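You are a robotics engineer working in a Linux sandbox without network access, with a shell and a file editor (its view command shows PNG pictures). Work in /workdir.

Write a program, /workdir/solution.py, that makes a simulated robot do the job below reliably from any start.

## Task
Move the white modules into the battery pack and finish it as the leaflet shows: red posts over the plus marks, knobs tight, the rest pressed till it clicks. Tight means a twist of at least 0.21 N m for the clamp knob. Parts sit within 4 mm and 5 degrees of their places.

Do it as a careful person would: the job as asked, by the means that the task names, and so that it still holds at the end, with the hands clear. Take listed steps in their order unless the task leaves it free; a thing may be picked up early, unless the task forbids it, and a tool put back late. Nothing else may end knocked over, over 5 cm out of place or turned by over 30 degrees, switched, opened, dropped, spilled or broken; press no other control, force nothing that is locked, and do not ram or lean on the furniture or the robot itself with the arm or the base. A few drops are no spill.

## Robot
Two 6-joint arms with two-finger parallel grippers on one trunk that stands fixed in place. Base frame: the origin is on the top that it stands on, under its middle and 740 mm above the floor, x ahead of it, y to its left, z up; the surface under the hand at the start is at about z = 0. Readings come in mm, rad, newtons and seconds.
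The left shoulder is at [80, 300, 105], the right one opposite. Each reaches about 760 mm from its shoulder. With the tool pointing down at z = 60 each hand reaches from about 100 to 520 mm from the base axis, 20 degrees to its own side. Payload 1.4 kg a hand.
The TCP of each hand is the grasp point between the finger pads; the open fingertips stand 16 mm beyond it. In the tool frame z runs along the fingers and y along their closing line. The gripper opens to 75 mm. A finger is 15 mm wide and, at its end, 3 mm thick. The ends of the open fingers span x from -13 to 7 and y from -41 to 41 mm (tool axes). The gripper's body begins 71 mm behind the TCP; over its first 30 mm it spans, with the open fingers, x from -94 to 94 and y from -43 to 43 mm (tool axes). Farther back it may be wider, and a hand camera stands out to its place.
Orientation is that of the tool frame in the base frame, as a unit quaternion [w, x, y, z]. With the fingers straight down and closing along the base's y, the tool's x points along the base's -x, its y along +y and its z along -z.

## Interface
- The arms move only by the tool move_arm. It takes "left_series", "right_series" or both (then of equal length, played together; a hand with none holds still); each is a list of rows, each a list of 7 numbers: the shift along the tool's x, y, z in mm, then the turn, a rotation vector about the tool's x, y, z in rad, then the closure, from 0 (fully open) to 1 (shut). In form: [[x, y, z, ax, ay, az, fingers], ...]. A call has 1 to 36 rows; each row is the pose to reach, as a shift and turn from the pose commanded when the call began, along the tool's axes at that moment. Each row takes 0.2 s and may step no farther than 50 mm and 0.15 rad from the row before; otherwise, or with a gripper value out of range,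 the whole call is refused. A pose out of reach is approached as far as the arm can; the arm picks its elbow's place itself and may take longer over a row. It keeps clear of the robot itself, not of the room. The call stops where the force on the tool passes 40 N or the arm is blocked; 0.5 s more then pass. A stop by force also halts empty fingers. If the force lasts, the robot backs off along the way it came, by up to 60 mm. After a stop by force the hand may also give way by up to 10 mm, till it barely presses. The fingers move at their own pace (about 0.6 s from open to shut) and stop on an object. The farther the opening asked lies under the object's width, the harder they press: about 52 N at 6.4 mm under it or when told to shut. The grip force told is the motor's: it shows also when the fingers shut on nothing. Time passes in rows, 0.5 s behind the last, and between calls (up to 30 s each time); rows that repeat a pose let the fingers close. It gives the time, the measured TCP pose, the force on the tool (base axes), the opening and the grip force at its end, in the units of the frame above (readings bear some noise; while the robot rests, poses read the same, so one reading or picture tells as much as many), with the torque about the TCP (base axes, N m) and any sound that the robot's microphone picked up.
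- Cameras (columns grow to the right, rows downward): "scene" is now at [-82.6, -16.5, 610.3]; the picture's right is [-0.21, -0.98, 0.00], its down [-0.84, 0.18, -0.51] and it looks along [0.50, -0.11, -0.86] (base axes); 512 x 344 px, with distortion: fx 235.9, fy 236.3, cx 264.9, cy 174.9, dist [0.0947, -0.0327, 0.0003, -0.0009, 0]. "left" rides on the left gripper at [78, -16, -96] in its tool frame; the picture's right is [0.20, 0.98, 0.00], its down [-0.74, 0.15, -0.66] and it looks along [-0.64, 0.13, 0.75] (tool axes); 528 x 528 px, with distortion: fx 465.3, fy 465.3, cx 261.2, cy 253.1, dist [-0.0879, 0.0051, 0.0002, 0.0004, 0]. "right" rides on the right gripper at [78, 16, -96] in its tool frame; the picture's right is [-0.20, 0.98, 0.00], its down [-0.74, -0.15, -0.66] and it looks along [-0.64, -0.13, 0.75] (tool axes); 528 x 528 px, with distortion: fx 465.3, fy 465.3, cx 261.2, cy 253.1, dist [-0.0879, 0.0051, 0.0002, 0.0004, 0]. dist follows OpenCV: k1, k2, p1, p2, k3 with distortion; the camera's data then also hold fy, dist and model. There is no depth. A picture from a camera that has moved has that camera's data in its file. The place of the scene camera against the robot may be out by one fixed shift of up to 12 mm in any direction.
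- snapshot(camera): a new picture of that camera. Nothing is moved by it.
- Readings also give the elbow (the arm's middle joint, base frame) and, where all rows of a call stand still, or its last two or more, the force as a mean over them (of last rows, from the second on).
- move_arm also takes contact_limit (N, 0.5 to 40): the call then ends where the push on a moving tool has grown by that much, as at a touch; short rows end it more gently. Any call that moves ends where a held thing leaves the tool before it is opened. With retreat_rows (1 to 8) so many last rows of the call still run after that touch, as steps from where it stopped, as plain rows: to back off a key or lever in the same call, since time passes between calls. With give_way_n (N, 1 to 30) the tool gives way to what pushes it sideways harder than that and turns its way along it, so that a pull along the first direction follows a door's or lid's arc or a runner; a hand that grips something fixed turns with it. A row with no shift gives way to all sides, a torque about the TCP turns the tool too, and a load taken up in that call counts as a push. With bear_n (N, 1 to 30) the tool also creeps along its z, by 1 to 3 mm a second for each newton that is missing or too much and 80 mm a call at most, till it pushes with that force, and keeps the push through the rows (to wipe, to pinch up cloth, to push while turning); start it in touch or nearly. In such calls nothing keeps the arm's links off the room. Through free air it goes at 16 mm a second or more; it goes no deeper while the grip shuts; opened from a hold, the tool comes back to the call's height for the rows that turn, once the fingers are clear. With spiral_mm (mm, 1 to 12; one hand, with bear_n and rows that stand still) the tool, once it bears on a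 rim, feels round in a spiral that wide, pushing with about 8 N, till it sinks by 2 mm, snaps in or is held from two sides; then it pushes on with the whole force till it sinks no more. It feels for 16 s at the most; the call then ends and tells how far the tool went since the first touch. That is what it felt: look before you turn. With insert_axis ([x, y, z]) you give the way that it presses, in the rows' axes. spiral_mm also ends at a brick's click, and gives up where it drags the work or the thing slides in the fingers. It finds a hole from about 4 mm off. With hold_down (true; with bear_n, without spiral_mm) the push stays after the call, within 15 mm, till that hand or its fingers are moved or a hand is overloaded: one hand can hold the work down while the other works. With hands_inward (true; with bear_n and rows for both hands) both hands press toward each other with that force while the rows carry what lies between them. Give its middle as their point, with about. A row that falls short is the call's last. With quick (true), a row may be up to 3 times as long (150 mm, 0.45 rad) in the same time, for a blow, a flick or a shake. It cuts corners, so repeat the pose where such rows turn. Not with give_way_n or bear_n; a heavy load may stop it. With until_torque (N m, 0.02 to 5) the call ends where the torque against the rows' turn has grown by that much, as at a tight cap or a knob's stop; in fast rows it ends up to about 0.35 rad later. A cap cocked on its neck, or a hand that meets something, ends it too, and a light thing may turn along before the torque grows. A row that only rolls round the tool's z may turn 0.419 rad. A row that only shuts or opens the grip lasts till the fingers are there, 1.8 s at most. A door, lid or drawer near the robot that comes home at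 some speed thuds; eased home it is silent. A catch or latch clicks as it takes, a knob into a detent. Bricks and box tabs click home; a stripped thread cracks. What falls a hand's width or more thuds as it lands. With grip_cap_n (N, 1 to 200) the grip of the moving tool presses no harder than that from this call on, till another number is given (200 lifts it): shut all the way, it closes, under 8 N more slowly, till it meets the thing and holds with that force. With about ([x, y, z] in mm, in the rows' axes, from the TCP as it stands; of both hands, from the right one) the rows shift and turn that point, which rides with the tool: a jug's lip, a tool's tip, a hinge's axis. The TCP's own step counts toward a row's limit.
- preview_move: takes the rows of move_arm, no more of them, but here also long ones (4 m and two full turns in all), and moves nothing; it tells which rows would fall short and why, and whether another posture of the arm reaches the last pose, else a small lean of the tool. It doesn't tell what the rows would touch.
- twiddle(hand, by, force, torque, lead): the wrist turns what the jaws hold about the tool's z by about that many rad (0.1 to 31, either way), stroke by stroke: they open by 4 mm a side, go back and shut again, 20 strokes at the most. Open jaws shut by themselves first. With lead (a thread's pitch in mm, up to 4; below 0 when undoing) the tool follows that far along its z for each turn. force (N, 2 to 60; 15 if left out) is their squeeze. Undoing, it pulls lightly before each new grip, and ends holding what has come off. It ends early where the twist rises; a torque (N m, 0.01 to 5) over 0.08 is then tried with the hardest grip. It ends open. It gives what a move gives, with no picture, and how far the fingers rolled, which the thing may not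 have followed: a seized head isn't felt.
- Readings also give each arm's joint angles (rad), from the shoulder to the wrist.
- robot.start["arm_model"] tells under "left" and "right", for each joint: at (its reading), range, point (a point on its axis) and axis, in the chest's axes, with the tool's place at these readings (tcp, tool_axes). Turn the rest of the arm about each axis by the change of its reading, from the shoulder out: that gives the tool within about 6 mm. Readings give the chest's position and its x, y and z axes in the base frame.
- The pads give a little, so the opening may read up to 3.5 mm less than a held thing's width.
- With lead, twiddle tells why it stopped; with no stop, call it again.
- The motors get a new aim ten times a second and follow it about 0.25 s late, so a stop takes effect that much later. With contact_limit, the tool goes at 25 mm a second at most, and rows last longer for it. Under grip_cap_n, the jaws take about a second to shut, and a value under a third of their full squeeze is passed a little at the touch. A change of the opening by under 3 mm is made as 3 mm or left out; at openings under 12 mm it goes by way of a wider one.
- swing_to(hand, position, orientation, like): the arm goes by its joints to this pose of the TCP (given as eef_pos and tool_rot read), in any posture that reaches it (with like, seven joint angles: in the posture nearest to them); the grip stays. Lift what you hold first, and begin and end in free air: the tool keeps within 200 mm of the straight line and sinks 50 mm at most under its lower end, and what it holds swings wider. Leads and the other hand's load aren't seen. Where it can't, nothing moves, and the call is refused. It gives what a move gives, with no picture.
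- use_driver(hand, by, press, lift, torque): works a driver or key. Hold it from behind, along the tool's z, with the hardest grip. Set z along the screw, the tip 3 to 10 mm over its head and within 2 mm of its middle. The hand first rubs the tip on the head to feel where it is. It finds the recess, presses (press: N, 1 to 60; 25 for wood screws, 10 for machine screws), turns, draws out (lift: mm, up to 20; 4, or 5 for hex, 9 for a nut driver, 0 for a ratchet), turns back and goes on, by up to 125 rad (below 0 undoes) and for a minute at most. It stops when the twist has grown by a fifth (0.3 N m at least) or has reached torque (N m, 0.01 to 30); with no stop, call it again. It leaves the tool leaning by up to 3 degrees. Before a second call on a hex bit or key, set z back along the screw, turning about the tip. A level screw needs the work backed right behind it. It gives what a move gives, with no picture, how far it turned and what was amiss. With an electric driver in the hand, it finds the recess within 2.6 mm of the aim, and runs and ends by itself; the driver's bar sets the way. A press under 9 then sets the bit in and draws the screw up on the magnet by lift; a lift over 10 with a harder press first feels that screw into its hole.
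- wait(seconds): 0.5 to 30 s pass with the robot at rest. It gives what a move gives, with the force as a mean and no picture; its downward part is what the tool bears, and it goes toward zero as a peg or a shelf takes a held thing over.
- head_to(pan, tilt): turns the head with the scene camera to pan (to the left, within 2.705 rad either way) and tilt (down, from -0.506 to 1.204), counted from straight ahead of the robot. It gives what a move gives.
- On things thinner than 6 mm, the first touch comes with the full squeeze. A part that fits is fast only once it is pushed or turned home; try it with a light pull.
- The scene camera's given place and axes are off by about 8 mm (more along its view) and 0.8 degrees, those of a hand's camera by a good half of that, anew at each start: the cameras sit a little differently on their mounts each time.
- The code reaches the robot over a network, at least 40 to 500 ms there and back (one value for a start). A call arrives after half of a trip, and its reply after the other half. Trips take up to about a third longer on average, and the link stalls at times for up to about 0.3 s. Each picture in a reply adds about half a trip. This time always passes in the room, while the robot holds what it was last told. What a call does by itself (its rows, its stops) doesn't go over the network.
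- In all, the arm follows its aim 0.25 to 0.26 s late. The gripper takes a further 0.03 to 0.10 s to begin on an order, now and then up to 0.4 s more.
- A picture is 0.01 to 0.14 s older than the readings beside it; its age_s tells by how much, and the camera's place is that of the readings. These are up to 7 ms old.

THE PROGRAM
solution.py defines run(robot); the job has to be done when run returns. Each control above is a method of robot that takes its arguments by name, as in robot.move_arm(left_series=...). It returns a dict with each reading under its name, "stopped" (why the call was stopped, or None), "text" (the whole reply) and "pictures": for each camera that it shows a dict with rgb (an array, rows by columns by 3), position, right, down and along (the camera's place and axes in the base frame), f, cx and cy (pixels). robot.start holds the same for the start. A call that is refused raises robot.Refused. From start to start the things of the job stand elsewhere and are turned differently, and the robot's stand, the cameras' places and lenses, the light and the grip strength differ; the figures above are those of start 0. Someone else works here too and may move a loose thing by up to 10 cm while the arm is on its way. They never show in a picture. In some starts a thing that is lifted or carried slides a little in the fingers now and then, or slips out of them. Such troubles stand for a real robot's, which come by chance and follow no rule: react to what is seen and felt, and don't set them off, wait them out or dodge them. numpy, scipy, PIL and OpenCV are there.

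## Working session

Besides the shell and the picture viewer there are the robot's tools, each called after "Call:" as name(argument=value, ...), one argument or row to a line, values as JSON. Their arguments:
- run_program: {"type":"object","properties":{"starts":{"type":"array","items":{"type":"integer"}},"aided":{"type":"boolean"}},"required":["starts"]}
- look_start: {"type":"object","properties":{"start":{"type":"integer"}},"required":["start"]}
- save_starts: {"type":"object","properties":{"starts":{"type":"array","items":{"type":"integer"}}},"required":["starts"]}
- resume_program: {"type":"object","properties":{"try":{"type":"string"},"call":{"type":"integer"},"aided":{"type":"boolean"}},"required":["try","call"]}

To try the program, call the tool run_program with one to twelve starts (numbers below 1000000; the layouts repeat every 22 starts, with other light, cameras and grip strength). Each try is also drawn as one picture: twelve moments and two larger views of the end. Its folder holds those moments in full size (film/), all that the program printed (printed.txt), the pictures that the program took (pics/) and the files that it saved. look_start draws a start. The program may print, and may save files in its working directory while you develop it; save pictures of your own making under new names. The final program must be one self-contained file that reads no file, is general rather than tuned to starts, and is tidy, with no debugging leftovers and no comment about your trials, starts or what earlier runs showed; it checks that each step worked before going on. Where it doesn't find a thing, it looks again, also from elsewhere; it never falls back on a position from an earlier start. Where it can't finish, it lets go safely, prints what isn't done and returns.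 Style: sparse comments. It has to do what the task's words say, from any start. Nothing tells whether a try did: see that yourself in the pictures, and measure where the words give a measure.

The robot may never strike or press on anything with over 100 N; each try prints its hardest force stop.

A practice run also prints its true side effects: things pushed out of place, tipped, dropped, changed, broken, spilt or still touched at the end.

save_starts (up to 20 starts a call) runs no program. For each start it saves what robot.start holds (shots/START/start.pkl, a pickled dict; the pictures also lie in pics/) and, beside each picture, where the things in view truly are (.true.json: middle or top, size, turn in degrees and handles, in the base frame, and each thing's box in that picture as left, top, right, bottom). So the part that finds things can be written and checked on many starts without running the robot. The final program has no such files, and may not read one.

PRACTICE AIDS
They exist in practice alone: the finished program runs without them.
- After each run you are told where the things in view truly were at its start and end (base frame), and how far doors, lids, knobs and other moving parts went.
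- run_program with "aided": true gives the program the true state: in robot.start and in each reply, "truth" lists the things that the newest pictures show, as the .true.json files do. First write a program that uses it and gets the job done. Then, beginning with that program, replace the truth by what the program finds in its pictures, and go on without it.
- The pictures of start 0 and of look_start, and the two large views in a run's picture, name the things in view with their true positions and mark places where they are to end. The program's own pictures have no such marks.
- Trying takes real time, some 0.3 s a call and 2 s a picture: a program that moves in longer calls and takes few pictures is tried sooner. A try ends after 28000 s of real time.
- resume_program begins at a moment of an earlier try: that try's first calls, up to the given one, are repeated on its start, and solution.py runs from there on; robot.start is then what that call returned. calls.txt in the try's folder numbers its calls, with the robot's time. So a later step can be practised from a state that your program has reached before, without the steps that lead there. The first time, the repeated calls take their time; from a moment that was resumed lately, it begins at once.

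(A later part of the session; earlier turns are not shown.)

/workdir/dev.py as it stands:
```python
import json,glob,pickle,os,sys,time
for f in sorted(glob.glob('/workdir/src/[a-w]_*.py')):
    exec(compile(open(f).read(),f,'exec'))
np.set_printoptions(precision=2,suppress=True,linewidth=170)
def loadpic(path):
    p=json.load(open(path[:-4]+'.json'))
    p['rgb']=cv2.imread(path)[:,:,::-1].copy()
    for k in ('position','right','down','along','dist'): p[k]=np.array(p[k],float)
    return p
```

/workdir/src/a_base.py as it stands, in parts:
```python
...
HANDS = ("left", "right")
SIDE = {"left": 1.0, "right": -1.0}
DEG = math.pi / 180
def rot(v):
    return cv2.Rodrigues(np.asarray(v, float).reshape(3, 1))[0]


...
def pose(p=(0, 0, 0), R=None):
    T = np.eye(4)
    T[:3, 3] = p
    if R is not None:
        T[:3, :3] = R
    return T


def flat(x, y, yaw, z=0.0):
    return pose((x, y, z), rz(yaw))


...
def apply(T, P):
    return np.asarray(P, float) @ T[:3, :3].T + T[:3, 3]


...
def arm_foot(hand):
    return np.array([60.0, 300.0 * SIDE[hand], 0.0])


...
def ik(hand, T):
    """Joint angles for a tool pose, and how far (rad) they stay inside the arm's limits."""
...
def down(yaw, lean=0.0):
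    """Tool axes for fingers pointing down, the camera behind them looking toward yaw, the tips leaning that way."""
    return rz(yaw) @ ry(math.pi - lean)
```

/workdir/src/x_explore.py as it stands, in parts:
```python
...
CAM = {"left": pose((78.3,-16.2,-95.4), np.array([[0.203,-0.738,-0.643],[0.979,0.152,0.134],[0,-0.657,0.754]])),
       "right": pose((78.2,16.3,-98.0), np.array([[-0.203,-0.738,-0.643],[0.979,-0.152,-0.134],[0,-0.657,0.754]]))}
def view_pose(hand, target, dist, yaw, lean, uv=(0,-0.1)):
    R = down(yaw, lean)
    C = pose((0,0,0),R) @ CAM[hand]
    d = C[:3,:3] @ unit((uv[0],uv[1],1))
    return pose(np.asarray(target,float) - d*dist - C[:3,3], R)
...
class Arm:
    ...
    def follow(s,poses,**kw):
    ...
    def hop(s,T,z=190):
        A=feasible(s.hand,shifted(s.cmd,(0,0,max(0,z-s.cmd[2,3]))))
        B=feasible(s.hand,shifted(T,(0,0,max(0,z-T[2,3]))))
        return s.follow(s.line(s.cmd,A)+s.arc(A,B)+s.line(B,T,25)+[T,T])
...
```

View /workdir/v/m.png

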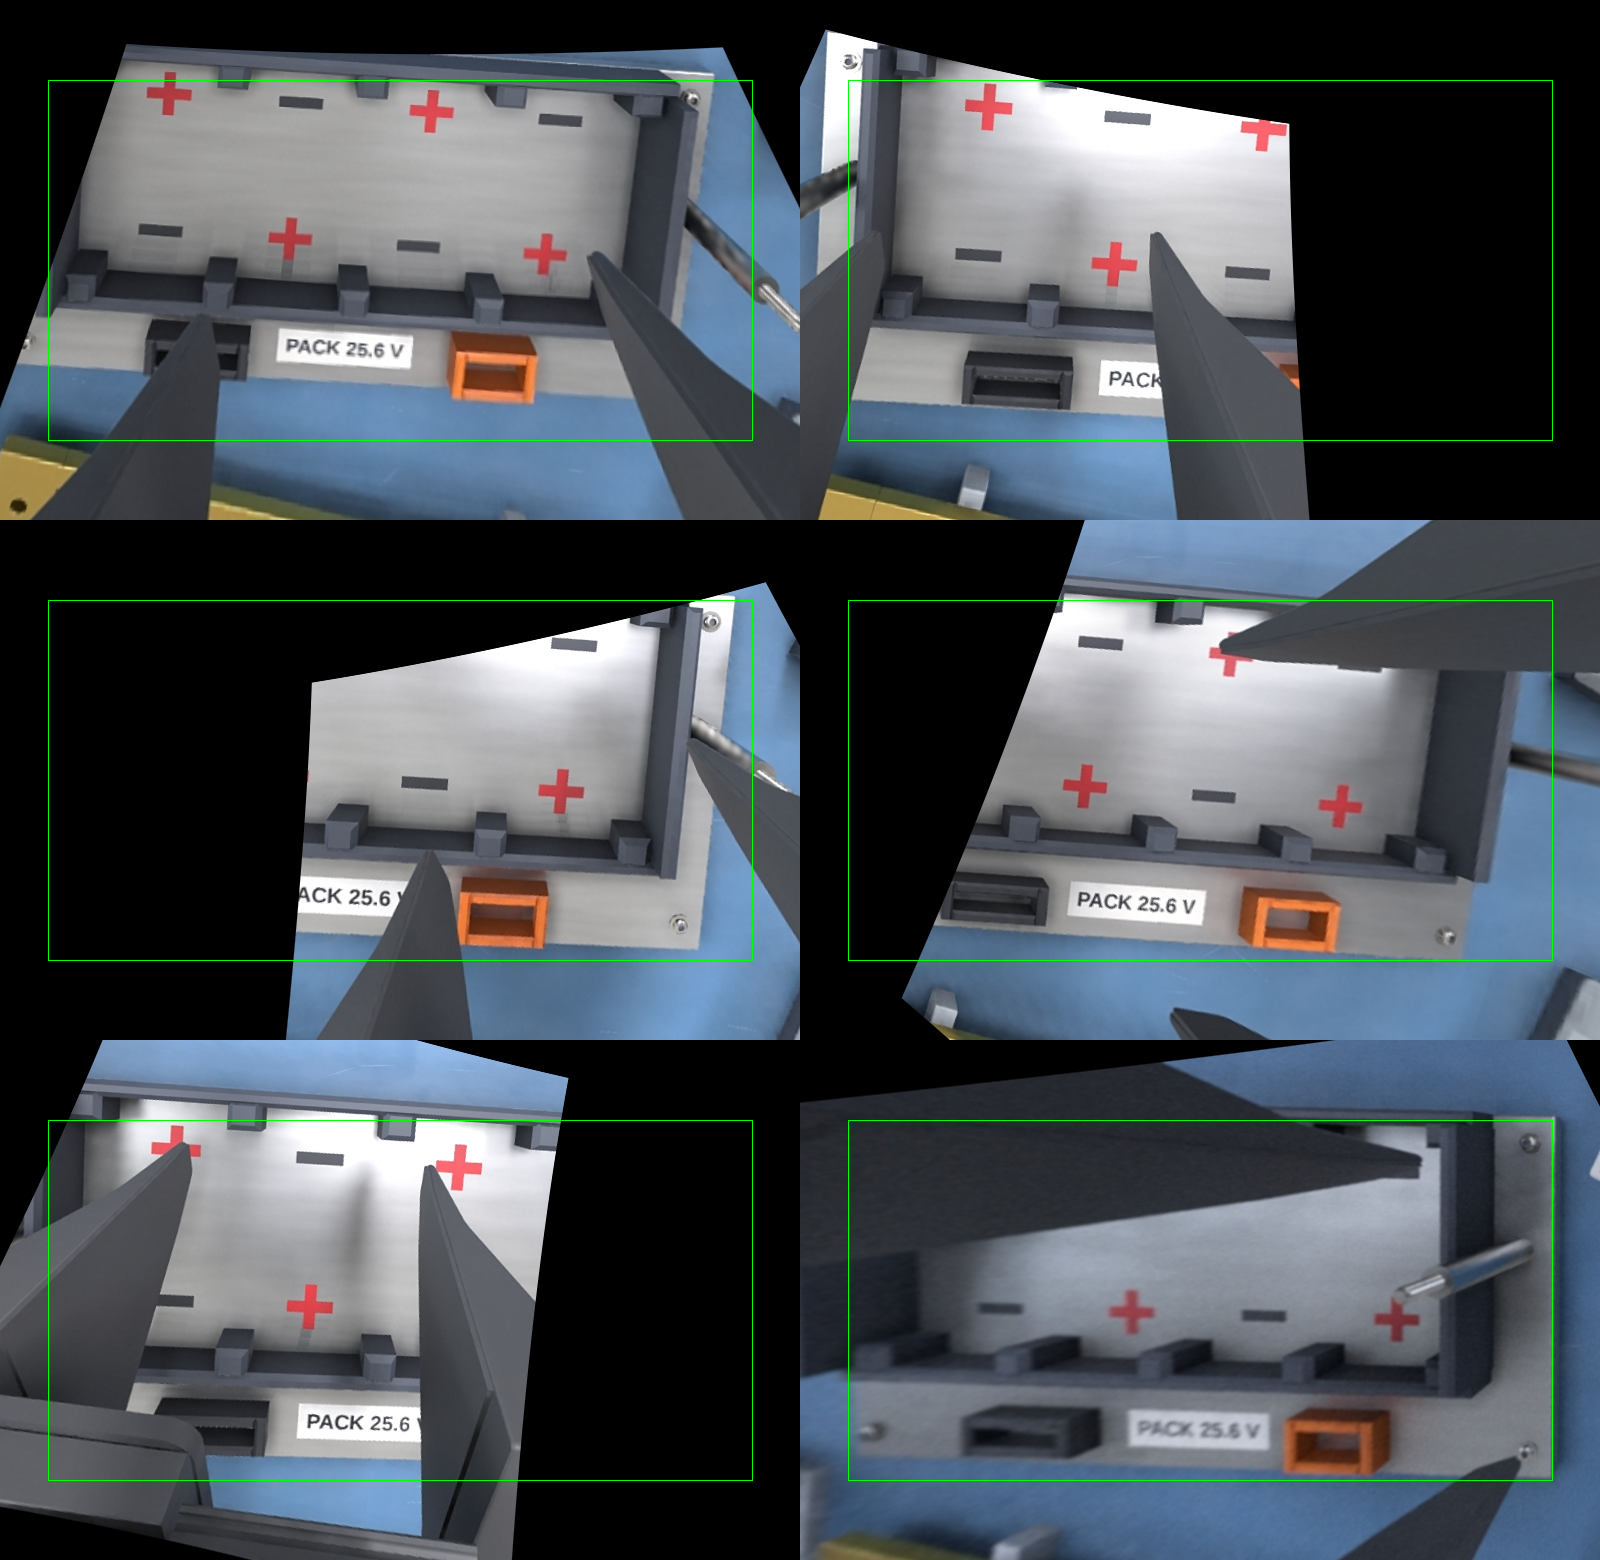

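```bash
cd /workdir; cat > src/x_run.py <<'E'
class Log:
    def __init__(s,robot):
        s.robot=robot; s.calls=[]; s.start=robot.start; s.Refused=robot.Refused; s.note=None
    def __getattr__(s,name):
        def f(**kw):
            r=getattr(s.robot,name)(**kw)
            s.calls.append((name,kw,r,s.note)); return r
        return f
    def save(s): pickle.dump((s.start,s.calls),open('log.pkl','wb'))
def run(robot):
    robot=Log(robot)
    rng=np.random.default_rng(int(abs(robot.start['left_eef_pos'][0]*10)))
    A={h:Arm(robot,h) for h in HANDS}
    ch=[t for t in robot.start['truth'] if t['name']=='pack chassis'][0] if isinstance(robot.start['truth'],list) else None
    print(str(robot.start['truth'])[:600])
    if ch is None: ch=[t for t in robot.start['truth']['things'] if t['name']=='pack chassis'][0]
    C=flat(ch['centre'][0],ch['centre'][1],ch['yaw']*DEG)
    def snap(h,tag):
        robot.note=(tag,{k:A[k].cmd.copy() for k in HANDS},{k:A[k].r for k in HANDS}); robot.snapshot(camera=h); robot.note=None
    for h in HANDS:
        a=A[h]; s=SIDE[h]
        a.hop(pose((380,s*380,260),down(0,1.0)))
        for g in (0,0.3,0.6,0.85,1.0,0):
            a.grip=g; a.follow([a.cmd]*4); snap(h,'finger')
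    for h in HANDS:
        A[h].hop(pose((200,SIDE[h]*520,200),down(SIDE[h]*1.0,0.3)))
    snap('scene','head')
    for h in HANDS:
        a=A[h]; n=0
        while n<24:
            tg=apply(C,(rng.uniform(-130,130),rng.uniform(-40,50),10))
            d=tg-arm_foot(h); pan=math.atan2(d[1],d[0])
            T=view_pose(h,tg,rng.uniform(200,330),pan+rng.uniform(-1.9,1.9),rng.uniform(-0.4,0.5),(0,-0.15))
            T=pose(tg,rot(rng.normal(0,0.15,3)))@pose(-tg)@T
            if ik(h,T)[1]<0.08 or T[2,3]<115 or T[0,3]>470 or (T@CAM[h])[2,3]<150 or np.hypot(*(T@CAM[h])[:2,3])<170: continue
            a.hop(T,150); n+=1
            a.r=robot.wait(seconds=0.5)
            snap(h,'chassis')
        a.hop(pose((200,SIDE[h]*520,200),down(SIDE[h]*1.0,0.3)))
    robot.save()
E
cat src/a_base.py src/x_explore.py src/x_run.py > solution.py
```

```text
(no output)
```

Call:
run_program(
  starts=[3,5,17,10],
  aided=true,
)

```text
start 3: the program ran to its end; ended at 344 s after 175 calls; force stops 0; side effects: none; picture: runs/005_start3/film.png
truly, at the start (base frame, mm): pack chassis middle [330.0, 54.0, 42.0], turned -92.0 degrees; pack module middle [249.0, 310.0, 36.0], turned -99.0 degrees; pack module middle [302.0, 388.0, 36.0], turned -91.0 degrees; pack module middle [450.0, 296.0, 36.0], turned -73.0 degrees; pack module middle [434.0, 390.0, 36.0], turned -90.0 degrees; cooling spacer middle [449.0, -170.0, 47.0], turned -89.0 degrees; cooling spacer middle [451.0, -214.0, 47.0], turned -89.0 degrees; cooling spacer middle [452.0, -258.0, 47.0], turned -89.0 degrees; cooling spacer middle [453.0, -302.0, 47.0], turned -89.0 degrees; cooling spacer middle [454.0, -346.0, 47.0], turned -89.0 degrees; clamp frame middle [488.0, 63.0, 18.0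], turned -92.0 degrees; clamp knob middle [130.0, -46.0, 15.0], turned -159.0 degrees; clamp knob middle [549.0, -230.0, 15.0], turned -10.0 degrees; busbar link middle [368.0, -340.0, 9.0], turned -101.0 degrees; busbar link middle [587.0, -388.0, 9.0], turned 56.0 degrees; busbar link middle [191.0, -180.0, 9.0], turned 160.0 degrees
truly, at the end (base frame, mm): pack chassis middle [330.0, 54.0, 42.0], turned -92.0 degrees; pack module middle [249.0, 310.0, 36.0], turned -99.0 degrees; pack module middle [302.0, 388.0, 36.0], turned -91.0 degrees; pack module middle [450.0, 296.0, 36.0], turned -73.0 degrees; pack module middle [434.0, 390.0, 36.0], turned -90.0 degrees; cooling spacer middle [449.0, -170.0, 47.0], turned -89.0 degrees; cooling spacer middle [451.0, -214.0, 47.0], turned -89.0 degrees; cooling spacer middle [452.0, -258.0, 47.0], turned -89.0 degrees; cooling spacer middle [453.0, -302.0, 47.0], turned -89.0 degrees; cooling spacer middle [454.0, -346.0, 47.0], turned -89.0 degrees; clamp frame middle [488.0, 63.0, 18.0], turned -92.0 degrees; clamp knob middle [130.0, -46.0, 15.0], turned -159.0 degrees; clamp knob middle [549.0, -230.0, 15.0], turned -10.0 degrees; busbar link middle [368.0, -340.0, 9.0], turned -101.0 degrees; busbar link middle [587.0, -388.0, 9.0], turned 56.0 degrees; busbar link middle [191.0, -180.0, 9.0], turned 160.0 degrees
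[{'name': 'pack chassis', 'centre': [330.0, 54.0, 42.0], 'size': [352.0, 180.0, 84.0], 'yaw': -92.0, 'tilt': 0, 'foot_top_z': [0.0, 84.0]}, {'name': 'pack module', 'centre': [249.0, 310.0, 36.0], 'size': [50.0, 116.0, 72.0], 'yaw': -99.0, 'tilt': 0, 'foot_top_z': [0.0, 72.0]}, {'name': 'pack module', 'centre': [302.0, 388.0, 36.0], 'size': [50.0, 116.0, 72.0], 'yaw': -91.0, 'tilt': 0, 'foot_top_z': [0.0, 72.0]}, {'name': 'pack module', 'centre': [450.0, 296.0, 36.0], 'size': [50.0, 116.0, 72.0], 'yaw': -73.0, 'tilt': 0, 'foot_top_z': [0.0, 72.0]}, {'name': 'pack module', 'centre': [434.0, 390.

start 5: the program ran to its end; ended at 318 s after 176 calls; force stops 0; side effects: none; picture: runs/005_start5/film.png
truly, at the start (base frame, mm): pack chassis middle [245.0, 0.0, 42.0], turned -79.0 degrees; pack module middle [279.0, 252.0, 36.0], turned -94.0 degrees; pack module middle [267.0, 356.0, 36.0], turned -71.0 degrees; pack module middle [479.0, 304.0, 36.0], turned -102.0 degrees; pack module middle [411.0, 406.0, 36.0], turned 94.0 degrees; cooling spacer middle [457.0, -170.0, 47.0], turned -95.0 degrees; cooling spacer middle [453.0, -214.0, 47.0], turned -95.0 degrees; cooling spacer middle [450.0, -258.0, 47.0], turned -95.0 degrees; cooling spacer middle [446.0, -302.0, 47.0], turned -95.0 degrees; cooling spacer middle [443.0, -346.0, 47.0], turned -95.0 degrees; clamp frame middle [438.0, 63.0, 18.0], turned -93.0 degrees; clamp knob middle [434.0, -434.0, 15.0], turned -9.0 degrees; busbar link middle [329.0, -353.0, 9.0], turned -78.0 degrees; busbar link middle [175.0, -301.0, 9.0], turned -118.0 degrees; terminal cap middle [262.0, -224.0, 11.0], turned -121.0 degrees; terminal cap middle [631.0, -296.0, 11.0], turned 157.0 degrees
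truly, at the end (base frame, mm): pack chassis middle [245.0, 0.0, 42.0], turned -79.0 degrees; pack module middle [279.0, 252.0, 36.0], turned -94.0 degrees; pack module middle [267.0, 356.0, 36.0], turned -71.0 degrees; pack module middle [479.0, 304.0, 36.0], turned -102.0 degrees; pack module middle [411.0, 406.0, 36.0], turned 94.0 degrees; cooling spacer middle [457.0, -170.0, 47.0], turned -95.0 degrees; cooling spacer middle [453.0, -214.0, 47.0], turned -95.0 degrees; cooling spacer middle [450.0, -258.0, 47.0], turned -95.0 degrees; cooling spacer middle [446.0, -302.0, 47.0], turned -95.0 degrees; cooling spacer middle [443.0, -346.0, 47.0], turned -95.0 degrees; clamp frame middle [438.0, 63.0, 18.0], turned -93.0 degrees; clamp knob middle [298.0, -434.0, 15.0], turned -175.0 degrees; clamp knob middle [434.0, -434.0, 15.0], turned -9.0 degrees; busbar link middle [329.0, -353.0, 9.0], turned -78.0 degrees; busbar link middle [155.0, -397.0, 9.0], turned -18.0 degrees; busbar link middle [175.0, -301.0, 9.0], turned -118.0 degrees
[{'name': 'pack chassis', 'centre': [245.0, 0.0, 42.0], 'size': [352.0, 180.0, 84.0], 'yaw': -79.0, 'tilt': 0, 'foot_top_z': [0.0, 84.0]}, {'name': 'pack module', 'centre': [279.0, 252.0, 36.0], 'size': [50.0, 116.0, 72.0], 'yaw': -94.0, 'tilt': 0, 'foot_top_z': [0.0, 72.0]}, {'name': 'pack module', 'centre': [267.0, 356.0, 36.0], 'size': [50.0, 116.0, 72.0], 'yaw': -71.0, 'tilt': 0, 'foot_top_z': [0.0, 72.0]}, {'name': 'pack module', 'centre': [479.0, 304.0, 36.0], 'size': [50.0, 116.0, 72.0], 'yaw': -102.0, 'tilt': 0, 'foot_top_z': [0.0, 72.0]}, {'name': 'pack module', 'centre': [411.0, 406.

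start 17: the program ran to its end; ended at 340 s after 175 calls; force stops 0; side effects: none; picture: runs/005_start17/film.png
truly, at the start (base frame, mm): pack chassis middle [310.0, 48.0, 42.0], turned -92.0 degrees; pack module middle [274.0, 302.0, 36.0], turned 87.0 degrees; pack module middle [301.0, 390.0, 36.0], turned -80.0 degrees; pack module middle [472.0, 293.0, 36.0], turned -100.0 degrees; pack module middle [514.0, 414.0, 36.0], turned -3.0 degrees; cooling spacer middle [481.0, -185.0, 47.0], turned -89.0 degrees; cooling spacer middle [482.0, -229.0, 47.0], turned -89.0 degrees; cooling spacer middle [482.0, -273.0, 47.0], turned -89.0 degrees; cooling spacer middle [483.0, -317.0, 47.0], turned -89.0 degrees; cooling spacer middle [483.0, -361.0, 47.0], turned -89.0 degrees; clamp frame middle [507.0, 34.0, 18.0], turned -94.0 degrees; clamp knob middle [275.0, -199.0, 15.0], turned -110.0 degrees; clamp knob middle [159.0, -442.0, 15.0], turned 91.0 degrees; busbar link middle [137.0, -49.0, 9.0], turned -60.0 degrees; busbar link middle [92.0, -154.0, 9.0], turned 55.0 degrees; busbar link middle [603.0, -277.0, 9.0], turned -21.0 degrees
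truly, at the end (base frame, mm): pack chassis middle [310.0, 48.0, 42.0], turned -92.0 degrees; pack module middle [274.0, 302.0, 36.0], turned 87.0 degrees; pack module middle [301.0, 390.0, 36.0], turned -80.0 degrees; pack module middle [472.0, 293.0, 36.0], turned -100.0 degrees; pack module middle [514.0, 414.0, 36.0], turned -3.0 degrees; cooling spacer middle [481.0, -185.0, 47.0], turned -89.0 degrees; cooling spacer middle [482.0, -229.0, 47.0], turned -89.0 degrees; cooling spacer middle [482.0, -273.0, 47.0], turned -89.0 degrees; cooling spacer middle [483.0, -317.0, 47.0], turned -89.0 degrees; cooling spacer middle [483.0, -361.0, 47.0], turned -89.0 degrees; clamp frame middle [507.0, 34.0, 18.0], turned -94.0 degrees; clamp knob middle [275.0, -199.0, 15.0], turned -110.0 degrees; clamp knob middle [159.0, -442.0, 15.0], turned 91.0 degrees; busbar link middle [137.0, -49.0, 9.0], turned -60.0 degrees; busbar link middle [92.0, -154.0, 9.0], turned 55.0 degrees; busbar link middle [603.0, -277.0, 9.0], turned -21.0 degrees
[{'name': 'pack chassis', 'centre': [310.0, 48.0, 42.0], 'size': [352.0, 180.0, 84.0], 'yaw': -92.0, 'tilt': 0, 'foot_top_z': [0.0, 84.0]}, {'name': 'pack module', 'centre': [274.0, 302.0, 36.0], 'size': [50.0, 116.0, 72.0], 'yaw': 87.0, 'tilt': 0, 'foot_top_z': [0.0, 72.0]}, {'name': 'pack module', 'centre': [301.0, 390.0, 36.0], 'size': [50.0, 116.0, 72.0], 'yaw': -80.0, 'tilt': 0, 'foot_top_z': [0.0, 72.0]}, {'name': 'pack module', 'centre': [472.0, 293.0, 36.0], 'size': [50.0, 116.0, 72.0], 'yaw': -100.0, 'tilt': 0, 'foot_top_z': [0.0, 72.0]}, {'name': 'pack module', 'centre': [514.0, 414.

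start 10: the program ran to its end; ended at 334 s after 176 calls; force stops 0; side effects: none; picture: runs/005_start10/film.png
truly, at the start (base frame, mm): pack chassis middle [280.0, 16.0, 42.0], turned 109.0 degrees; pack module middle [283.0, 264.0, 36.0], turned -84.0 degrees; pack module middle [278.0, 353.0, 36.0], turned -97.0 degrees; pack module middle [431.0, 257.0, 36.0], turned -94.0 degrees; pack module middle [432.0, 340.0, 36.0], turned -93.0 degrees; cooling spacer middle [454.0, -217.0, 47.0], turned -84.0 degrees; cooling spacer middle [459.0, -261.0, 47.0], turned -84.0 degrees; cooling spacer middle [464.0, -304.0, 47.0], turned -84.0 degrees; cooling spacer middle [469.0, -348.0, 47.0], turned -84.0 degrees; cooling spacer middle [473.0, -392.0, 47.0], turned -84.0 degrees; clamp frame middle [492.0, 11.0, 18.0], turned -87.0 degrees; clamp knob middle [106.0, -433.0, 15.0], turned -137.0 degrees; busbar link middle [44.0, -161.0, 9.0], turned -22.0 degrees; busbar link middle [313.0, -328.0, 9.0], turned 96.0 degrees; terminal cap middle [242.0, -543.0, 11.0], turned -51.0 degrees; cell monitor middle [411.0, 420.0, 11.0], turned 2.0 degrees
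truly, at the end (base frame, mm): pack chassis middle [280.0, 16.0, 42.0], turned 109.0 degrees; pack module middle [283.0, 264.0, 36.0], turned -84.0 degrees; pack module middle [278.0, 353.0, 36.0], turned -97.0 degrees; pack module middle [431.0, 257.0, 36.0], turned -94.0 degrees; pack module middle [432.0, 340.0, 36.0], turned -93.0 degrees; cooling spacer middle [454.0, -217.0, 47.0], turned -84.0 degrees; cooling spacer middle [459.0, -261.0, 47.0], turned -84.0 degrees; cooling spacer middle [464.0, -304.0, 47.0], turned -84.0 degrees; cooling spacer middle [469.0, -348.0, 47.0], turned -84.0 degrees; cooling spacer middle [473.0, -392.0, 47.0], turned -84.0 degrees; clamp frame middle [492.0, 11.0, 18.0], turned -87.0 degrees; clamp knob middle [571.0, -462.0, 15.0], turned 108.0 degrees; busbar link middle [377.0, -469.0, 9.0], turned 150.0 degrees; busbar link middle [44.0, -161.0, 9.0], turned -22.0 degrees; busbar link middle [313.0, -328.0, 9.0], turned 96.0 degrees; terminal cap middle [242.0, -543.0, 11.0], turned -51.0 degrees
[{'name': 'pack chassis', 'centre': [280.0, 16.0, 42.0], 'size': [352.0, 180.0, 84.0], 'yaw': 109.0, 'tilt': 0, 'foot_top_z': [0.0, 84.0]}, {'name': 'pack module', 'centre': [283.0, 264.0, 36.0], 'size': [50.0, 116.0, 72.0], 'yaw': -84.0, 'tilt': 0, 'foot_top_z': [0.0, 72.0]}, {'name': 'pack module', 'centre': [278.0, 353.0, 36.0], 'size': [50.0, 116.0, 72.0], 'yaw': -97.0, 'tilt': 0, 'foot_top_z': [0.0, 72.0]}, {'name': 'pack module', 'centre': [431.0, 257.0, 36.0], 'size': [50.0, 116.0, 72.0], 'yaw': -94.0, 'tilt': 0, 'foot_top_z': [0.0, 72.0]}, {'name': 'pack module', 'centre': [432.0, 340.
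```

```bash
cd /workdir; cat > t3.py <<'E'
exec(open('dev.py').read())
ims=[]
for s in (3,5):
    st,calls=pickle.load(open(f'runs/005_start{s}/log.pkl','rb'))
    for name,kw,r,note in calls:
        if note and note[0]=='finger':
            h=kw['camera'];p=r['pictures'][h]
            print(s,h,note[2][h][h+'_finger_gap'],end='; ')
            ims.append(p['rgb'][:,:,::-1])
g=lambda im:(255*(im/255.)**0.6).astype(np.uint8)
cv2.imwrite('v/m.png',np.vstack([np.hstack([g(ims[i]) for i in r]) for r in ((0,2,4),(6,8,10))]))
E
python3 t3.py
```

```text
3 left 75.0; 3 left 52.9; 3 left 30.0; 3 left 10.9; 3 left 0.0; 3 left 75.0; 3 right 75.0; 3 right 52.9; 3 right 30.0; 3 right 10.9; 3 right 0.0; 3 right 75.0; 5 left 75.0; 5 left 52.9; 5 left 30.0; 5 left 10.9; 5 left 0.0; 5 left 74.8; 5 right 75.0; 5 right 52.9; 5 right 30.0; 5 right 10.9; 5 right 0.0; 5 right 75.0; 
```

View /workdir/v/m.png

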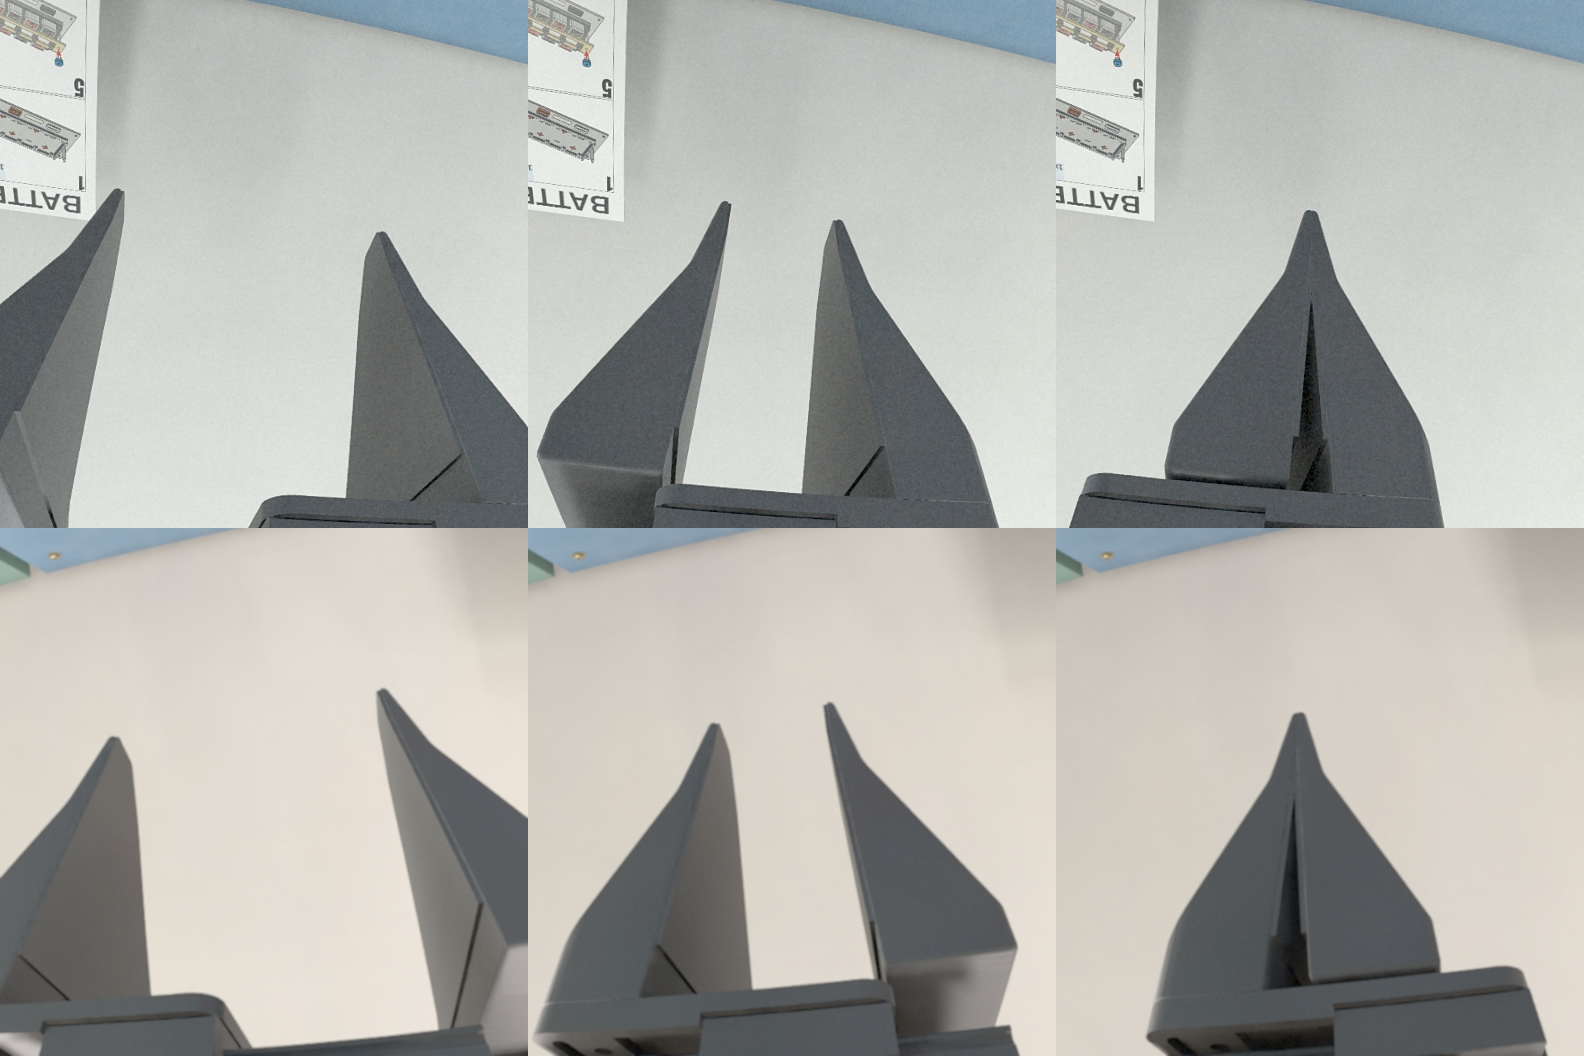

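```bash
cd /workdir; sed -n '1,/def save/p' src/x_run.py >> src/x_explore.py; cat > src/x_run.py <<'E'
def run(robot):
    robot=Log(robot)
    A={h:Arm(robot,h) for h in HANDS}
    def snap(h,tag):
        r=robot.wait(seconds=0.5)
        robot.note=(tag,{k:A[k].cmd.copy() for k in HANDS},{k:r for k in HANDS}); robot.snapshot(camera=h); robot.note=None
    L,R=A['left'],A['right']
    R.hop(view_pose('right',(250,130,210),270,math.pi/2,0.85,(0,-0.15)))
    for yaw,g in ((0,0),(0,1),(-math.pi/2,0),(-math.pi/2,1),(-2.6,0),(-0.8,0)):
        L.grip=g; L.hop(pose((250,130,150),down(yaw))); snap('right','cross')
    R.hop(view_pose('right',(250,130,290),360,math.pi/2,0.95,(0,-0.15)))
    for yaw,g in ((0,0),(-math.pi/2,0),(-2.6,0),(1.0,0)):
        L.grip=g; L.hop(pose((250,130,130),down(yaw))); snap('right','cross')
    snap('scene','head')
    robot.save()
E
cat src/a_base.py src/x_explore.py src/x_run.py > solution.py
python3 - <<'E'
exec(open('/workdir/solution.py').read())
for T in (view_pose('right',(250,130,210),270,math.pi/2,0.85,(0,-0.15)),view_pose('right',(250,130,290),360,math.pi/2,0.95,(0,-0.15))): print(T[:3,3],ik('right',T))
for yaw in (0,-1.57,-2.6,-0.8,1.0): print(ik('left',pose((250,130,150),down(yaw))))
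E
```

```text
[236.60817494  -9.59065648 247.53133828] (array([ 0.83360005, -0.1661108 ,  1.6478114 ,  0.95960942, -0.52940723,
       -0.5398599 ]), 0.5538201973408519)
[ 226.71089992 -101.92100084  319.00931776] (array([ 0.4875706 , -0.27391261,  1.42677247,  1.40876976, -0.80183181,
       -0.83160049]), 0.12623024188874954)
(array([-6.28287898e-01,  6.80333045e-02,  1.65595979e+00,  1.41759956e+00,
       -7.19798978e-17, -6.28287898e-01]), 0.11740044279790496)
(array([-8.44642786e-01,  5.64503698e-02,  1.66829963e+00,  1.41684266e+00,
        8.12434084e-17,  7.25357214e-01]), 0.11815734289710589)
(array([-9.01933340e-01, -9.72269152e-02,  1.81868839e+00,  1.42013118e+00,
        1.21474193e-16,  1.69806666e+00]), 0.11486881696202356)
(array([-7.40212033e-01,  1.04915901e-01,  1.61573029e+00,  1.42094646e+00,
        7.31755281e-18,  5.97879666e-02]), 0.11405354119866962)
(array([-5.56467041e-01, -7.40070134e-02,  1.79755476e+00,  1.41804491e+00,
       -1.22452107e-16, -1.55646704e+00]), 0.11695509114501723)
```

Call:
run_program(
  starts=[5],
)

```text
start 5: the program ran to its end; ended at 67 s after 34 calls; force stops 0; side effects: none; picture: runs/006_start5/film.png
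truly, at the start (base frame, mm): pack chassis middle [245.0, 0.0, 42.0], turned -79.0 degrees; pack module middle [279.0, 252.0, 36.0], turned -94.0 degrees; pack module middle [267.0, 356.0, 36.0], turned -71.0 degrees; pack module middle [479.0, 304.0, 36.0], turned -102.0 degrees; pack module middle [411.0, 406.0, 36.0], turned 94.0 degrees; cooling spacer middle [457.0, -170.0, 47.0], turned -95.0 degrees; cooling spacer middle [453.0, -214.0, 47.0], turned -95.0 degrees; cooling spacer middle [450.0, -258.0, 47.0], turned -95.0 degrees; cooling spacer middle [446.0, -302.0, 47.0], turned -95.0 degrees; cooling spacer middle [443.0, -346.0, 47.0], turned -95.0 degrees; clamp frame middle [438.0, 63.0, 18.0], turned -93.0 degrees; clamp knob middle [434.0, -434.0, 15.0], turned -9.0 degrees; busbar link middle [329.0, -353.0, 9.0], turned -78.0 degrees; busbar link middle [175.0, -301.0, 9.0], turned -118.0 degrees; terminal cap middle [262.0, -224.0, 11.0], turned -121.0 degrees; terminal cap middle [631.0, -296.0, 11.0], turned 157.0 degrees
truly, at the end (base frame, mm): pack chassis middle [245.0, 0.0, 42.0], turned -79.0 degrees; pack module middle [279.0, 252.0, 36.0], turned -94.0 degrees; pack module middle [267.0, 356.0, 36.0], turned -71.0 degrees; pack module middle [479.0, 304.0, 36.0], turned -102.0 degrees; pack module middle [411.0, 406.0, 36.0], turned 94.0 degrees; cooling spacer middle [457.0, -170.0, 47.0], turned -95.0 degrees; cooling spacer middle [453.0, -214.0, 47.0], turned -95.0 degrees; cooling spacer middle [450.0, -258.0, 47.0], turned -95.0 degrees; cooling spacer middle [446.0, -302.0, 47.0], turned -95.0 degrees; cooling spacer middle [443.0, -346.0, 47.0], turned -95.0 degrees; clamp frame middle [438.0, 63.0, 18.0], turned -93.0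 degrees; clamp knob middle [298.0, -434.0, 15.0], turned -175.0 degrees; clamp knob middle [434.0, -434.0, 15.0], turned -9.0 degrees; busbar link middle [329.0, -353.0, 9.0], turned -78.0 degrees; busbar link middle [155.0, -397.0, 9.0], turned -18.0 degrees; busbar link middle [175.0, -301.0, 9.0], turned -118.0 degrees
left hand out of reach, approached as far as the arm can row 17 (row 17: the arm would meet the other arm; short by 21.0 mm and 0.07 rad)
```

```bash
cd /workdir; cat > t3.py <<'E'
exec(open('dev.py').read())
ims=[]
st,calls=pickle.load(open(f'runs/006_start5/log.pkl','rb'))
for name,kw,r,note in calls:
    if note and note[0]=='cross':
        p=r['pictures']['right'];ims.append(p['rgb'][::-1,::-1,::-1])
g=lambda im:(255*(im/255.)**0.6).astype(np.uint8)
cv2.imwrite('v/m.png',np.vstack([np.hstack([g(ims[i]) for i in r]) for r in ((0,1,2),(3,4,5),(6,7,8))]))
E
python3 t3.py
```

```text
(no output)
```

View /workdir/v/m.png

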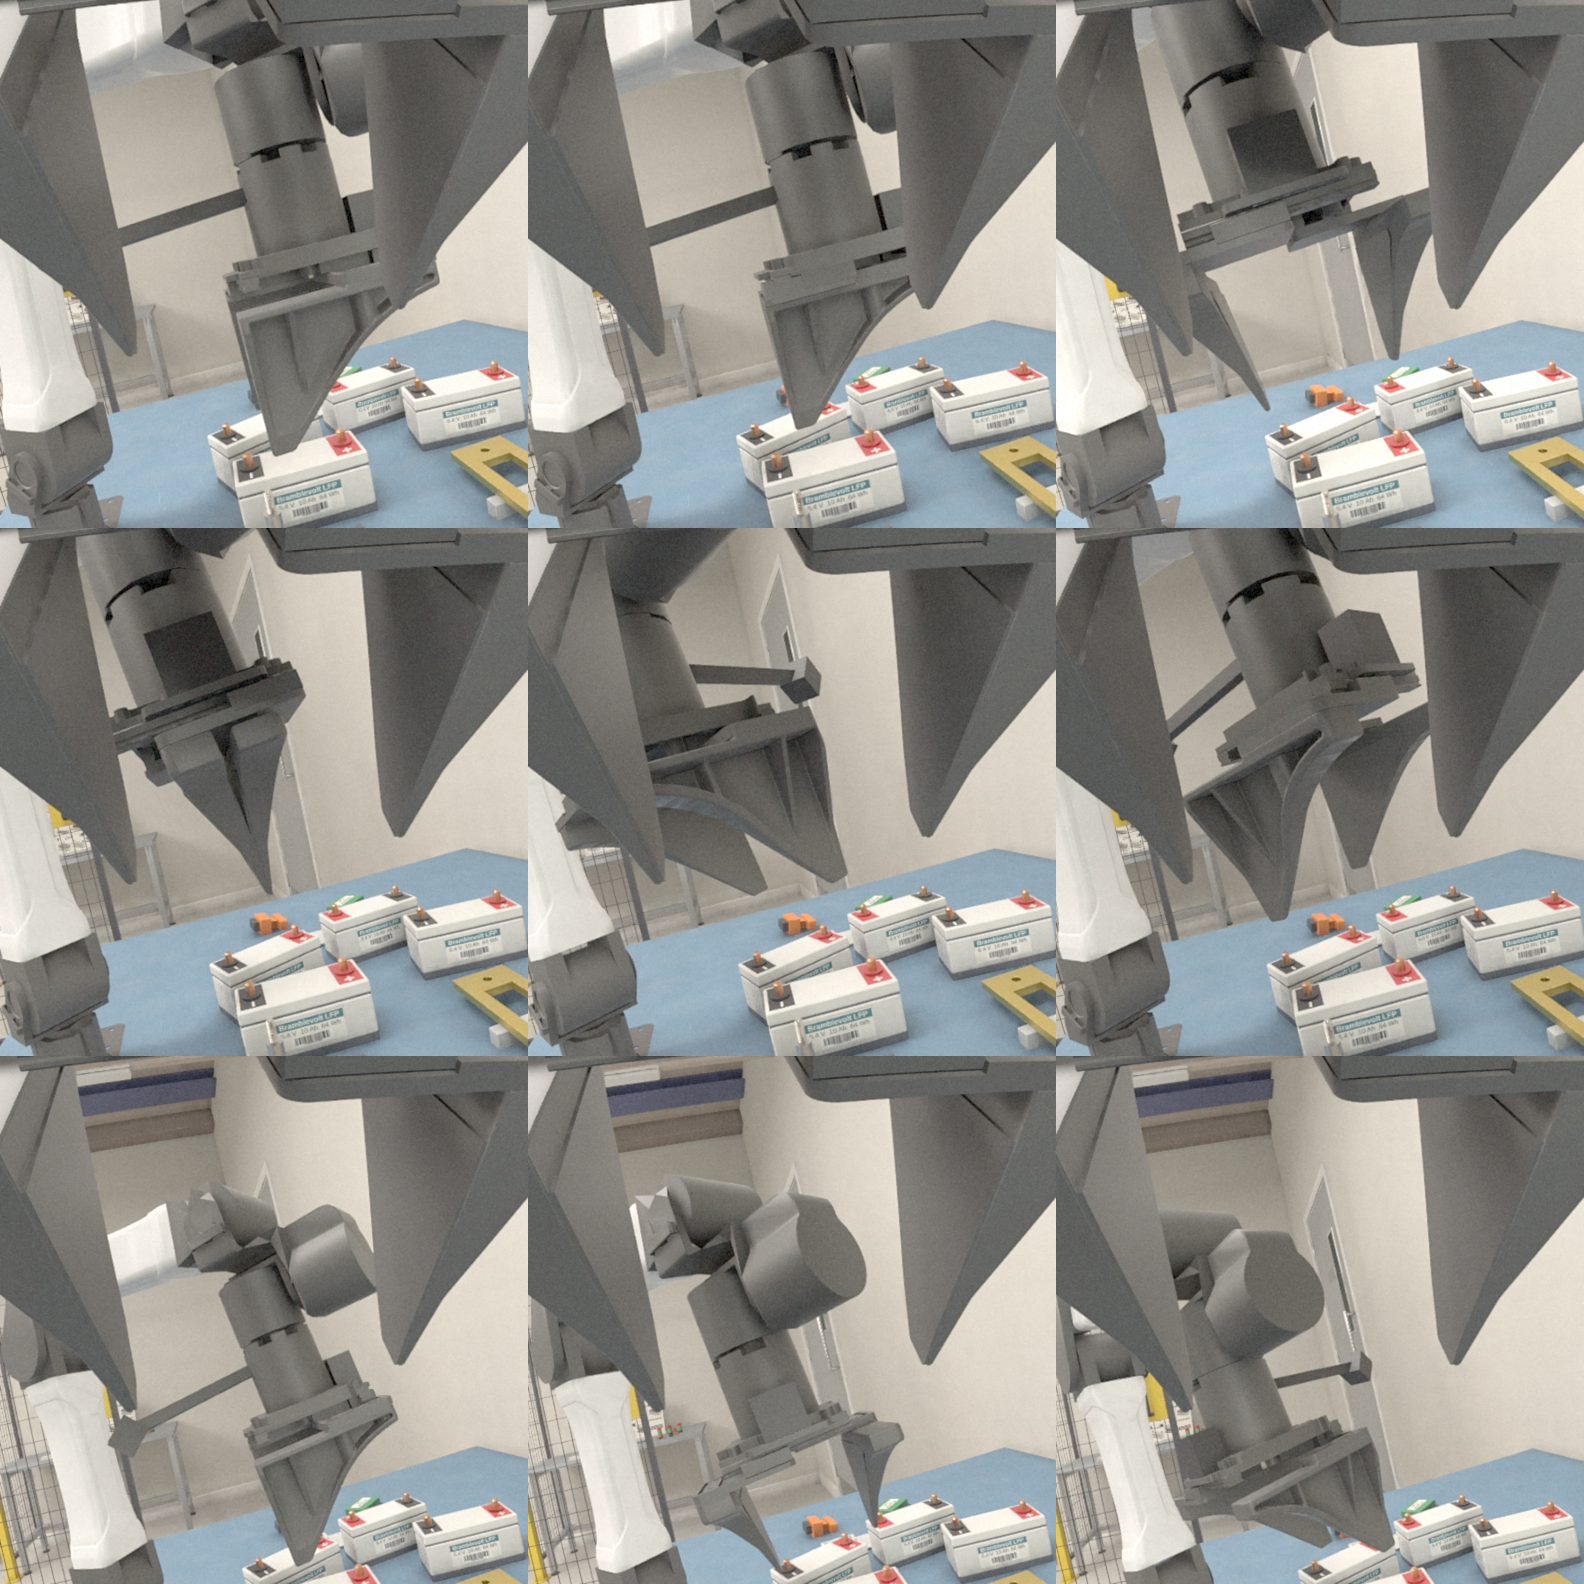

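```bash
cd /workdir; cat > crop.py <<'E'
import sys,cv2,numpy as np
# crop.py out cols size spec... ; spec = file:cx:cy:half (in the upright picture)
out,cols,size=sys.argv[1],int(sys.argv[2]),int(sys.argv[3])
ims=[]
for s in sys.argv[4:]:
    f,cx,cy,h=s.split(':');cx,cy,h=int(cx),int(cy),int(h)
    im=cv2.imread(f)
    if im.shape[0]==im.shape[1]: im=im[::-1,::-1]
    im=cv2.copyMakeBorder(np.ascontiguousarray(im),h,h,h,h,cv2.BORDER_CONSTANT)[cy:cy+2*h,cx:cx+2*h]
    im=(255*(im/255.)**0.7).astype(np.uint8)
    ims.append(cv2.resize(im,(size,size),interpolation=cv2.INTER_CUBIC))
while len(ims)%cols: ims.append(np.zeros_like(ims[0]))
cv2.imwrite(out,np.vstack([np.hstack(ims[i:i+cols]) for i in range(0,len(ims),cols)]))
E
P=runs/004_start0/pics; python3 crop.py v/m.png 3 520 $P/060_right.png:110:430:80 $P/060_right.png:280:380:90 $P/063_right.png:320:380:90 $P/028_right.png:275:330:110 $P/063_right.png:270:190:70 $P/087_left.png:245:400:110
```

```text
(no output)
```

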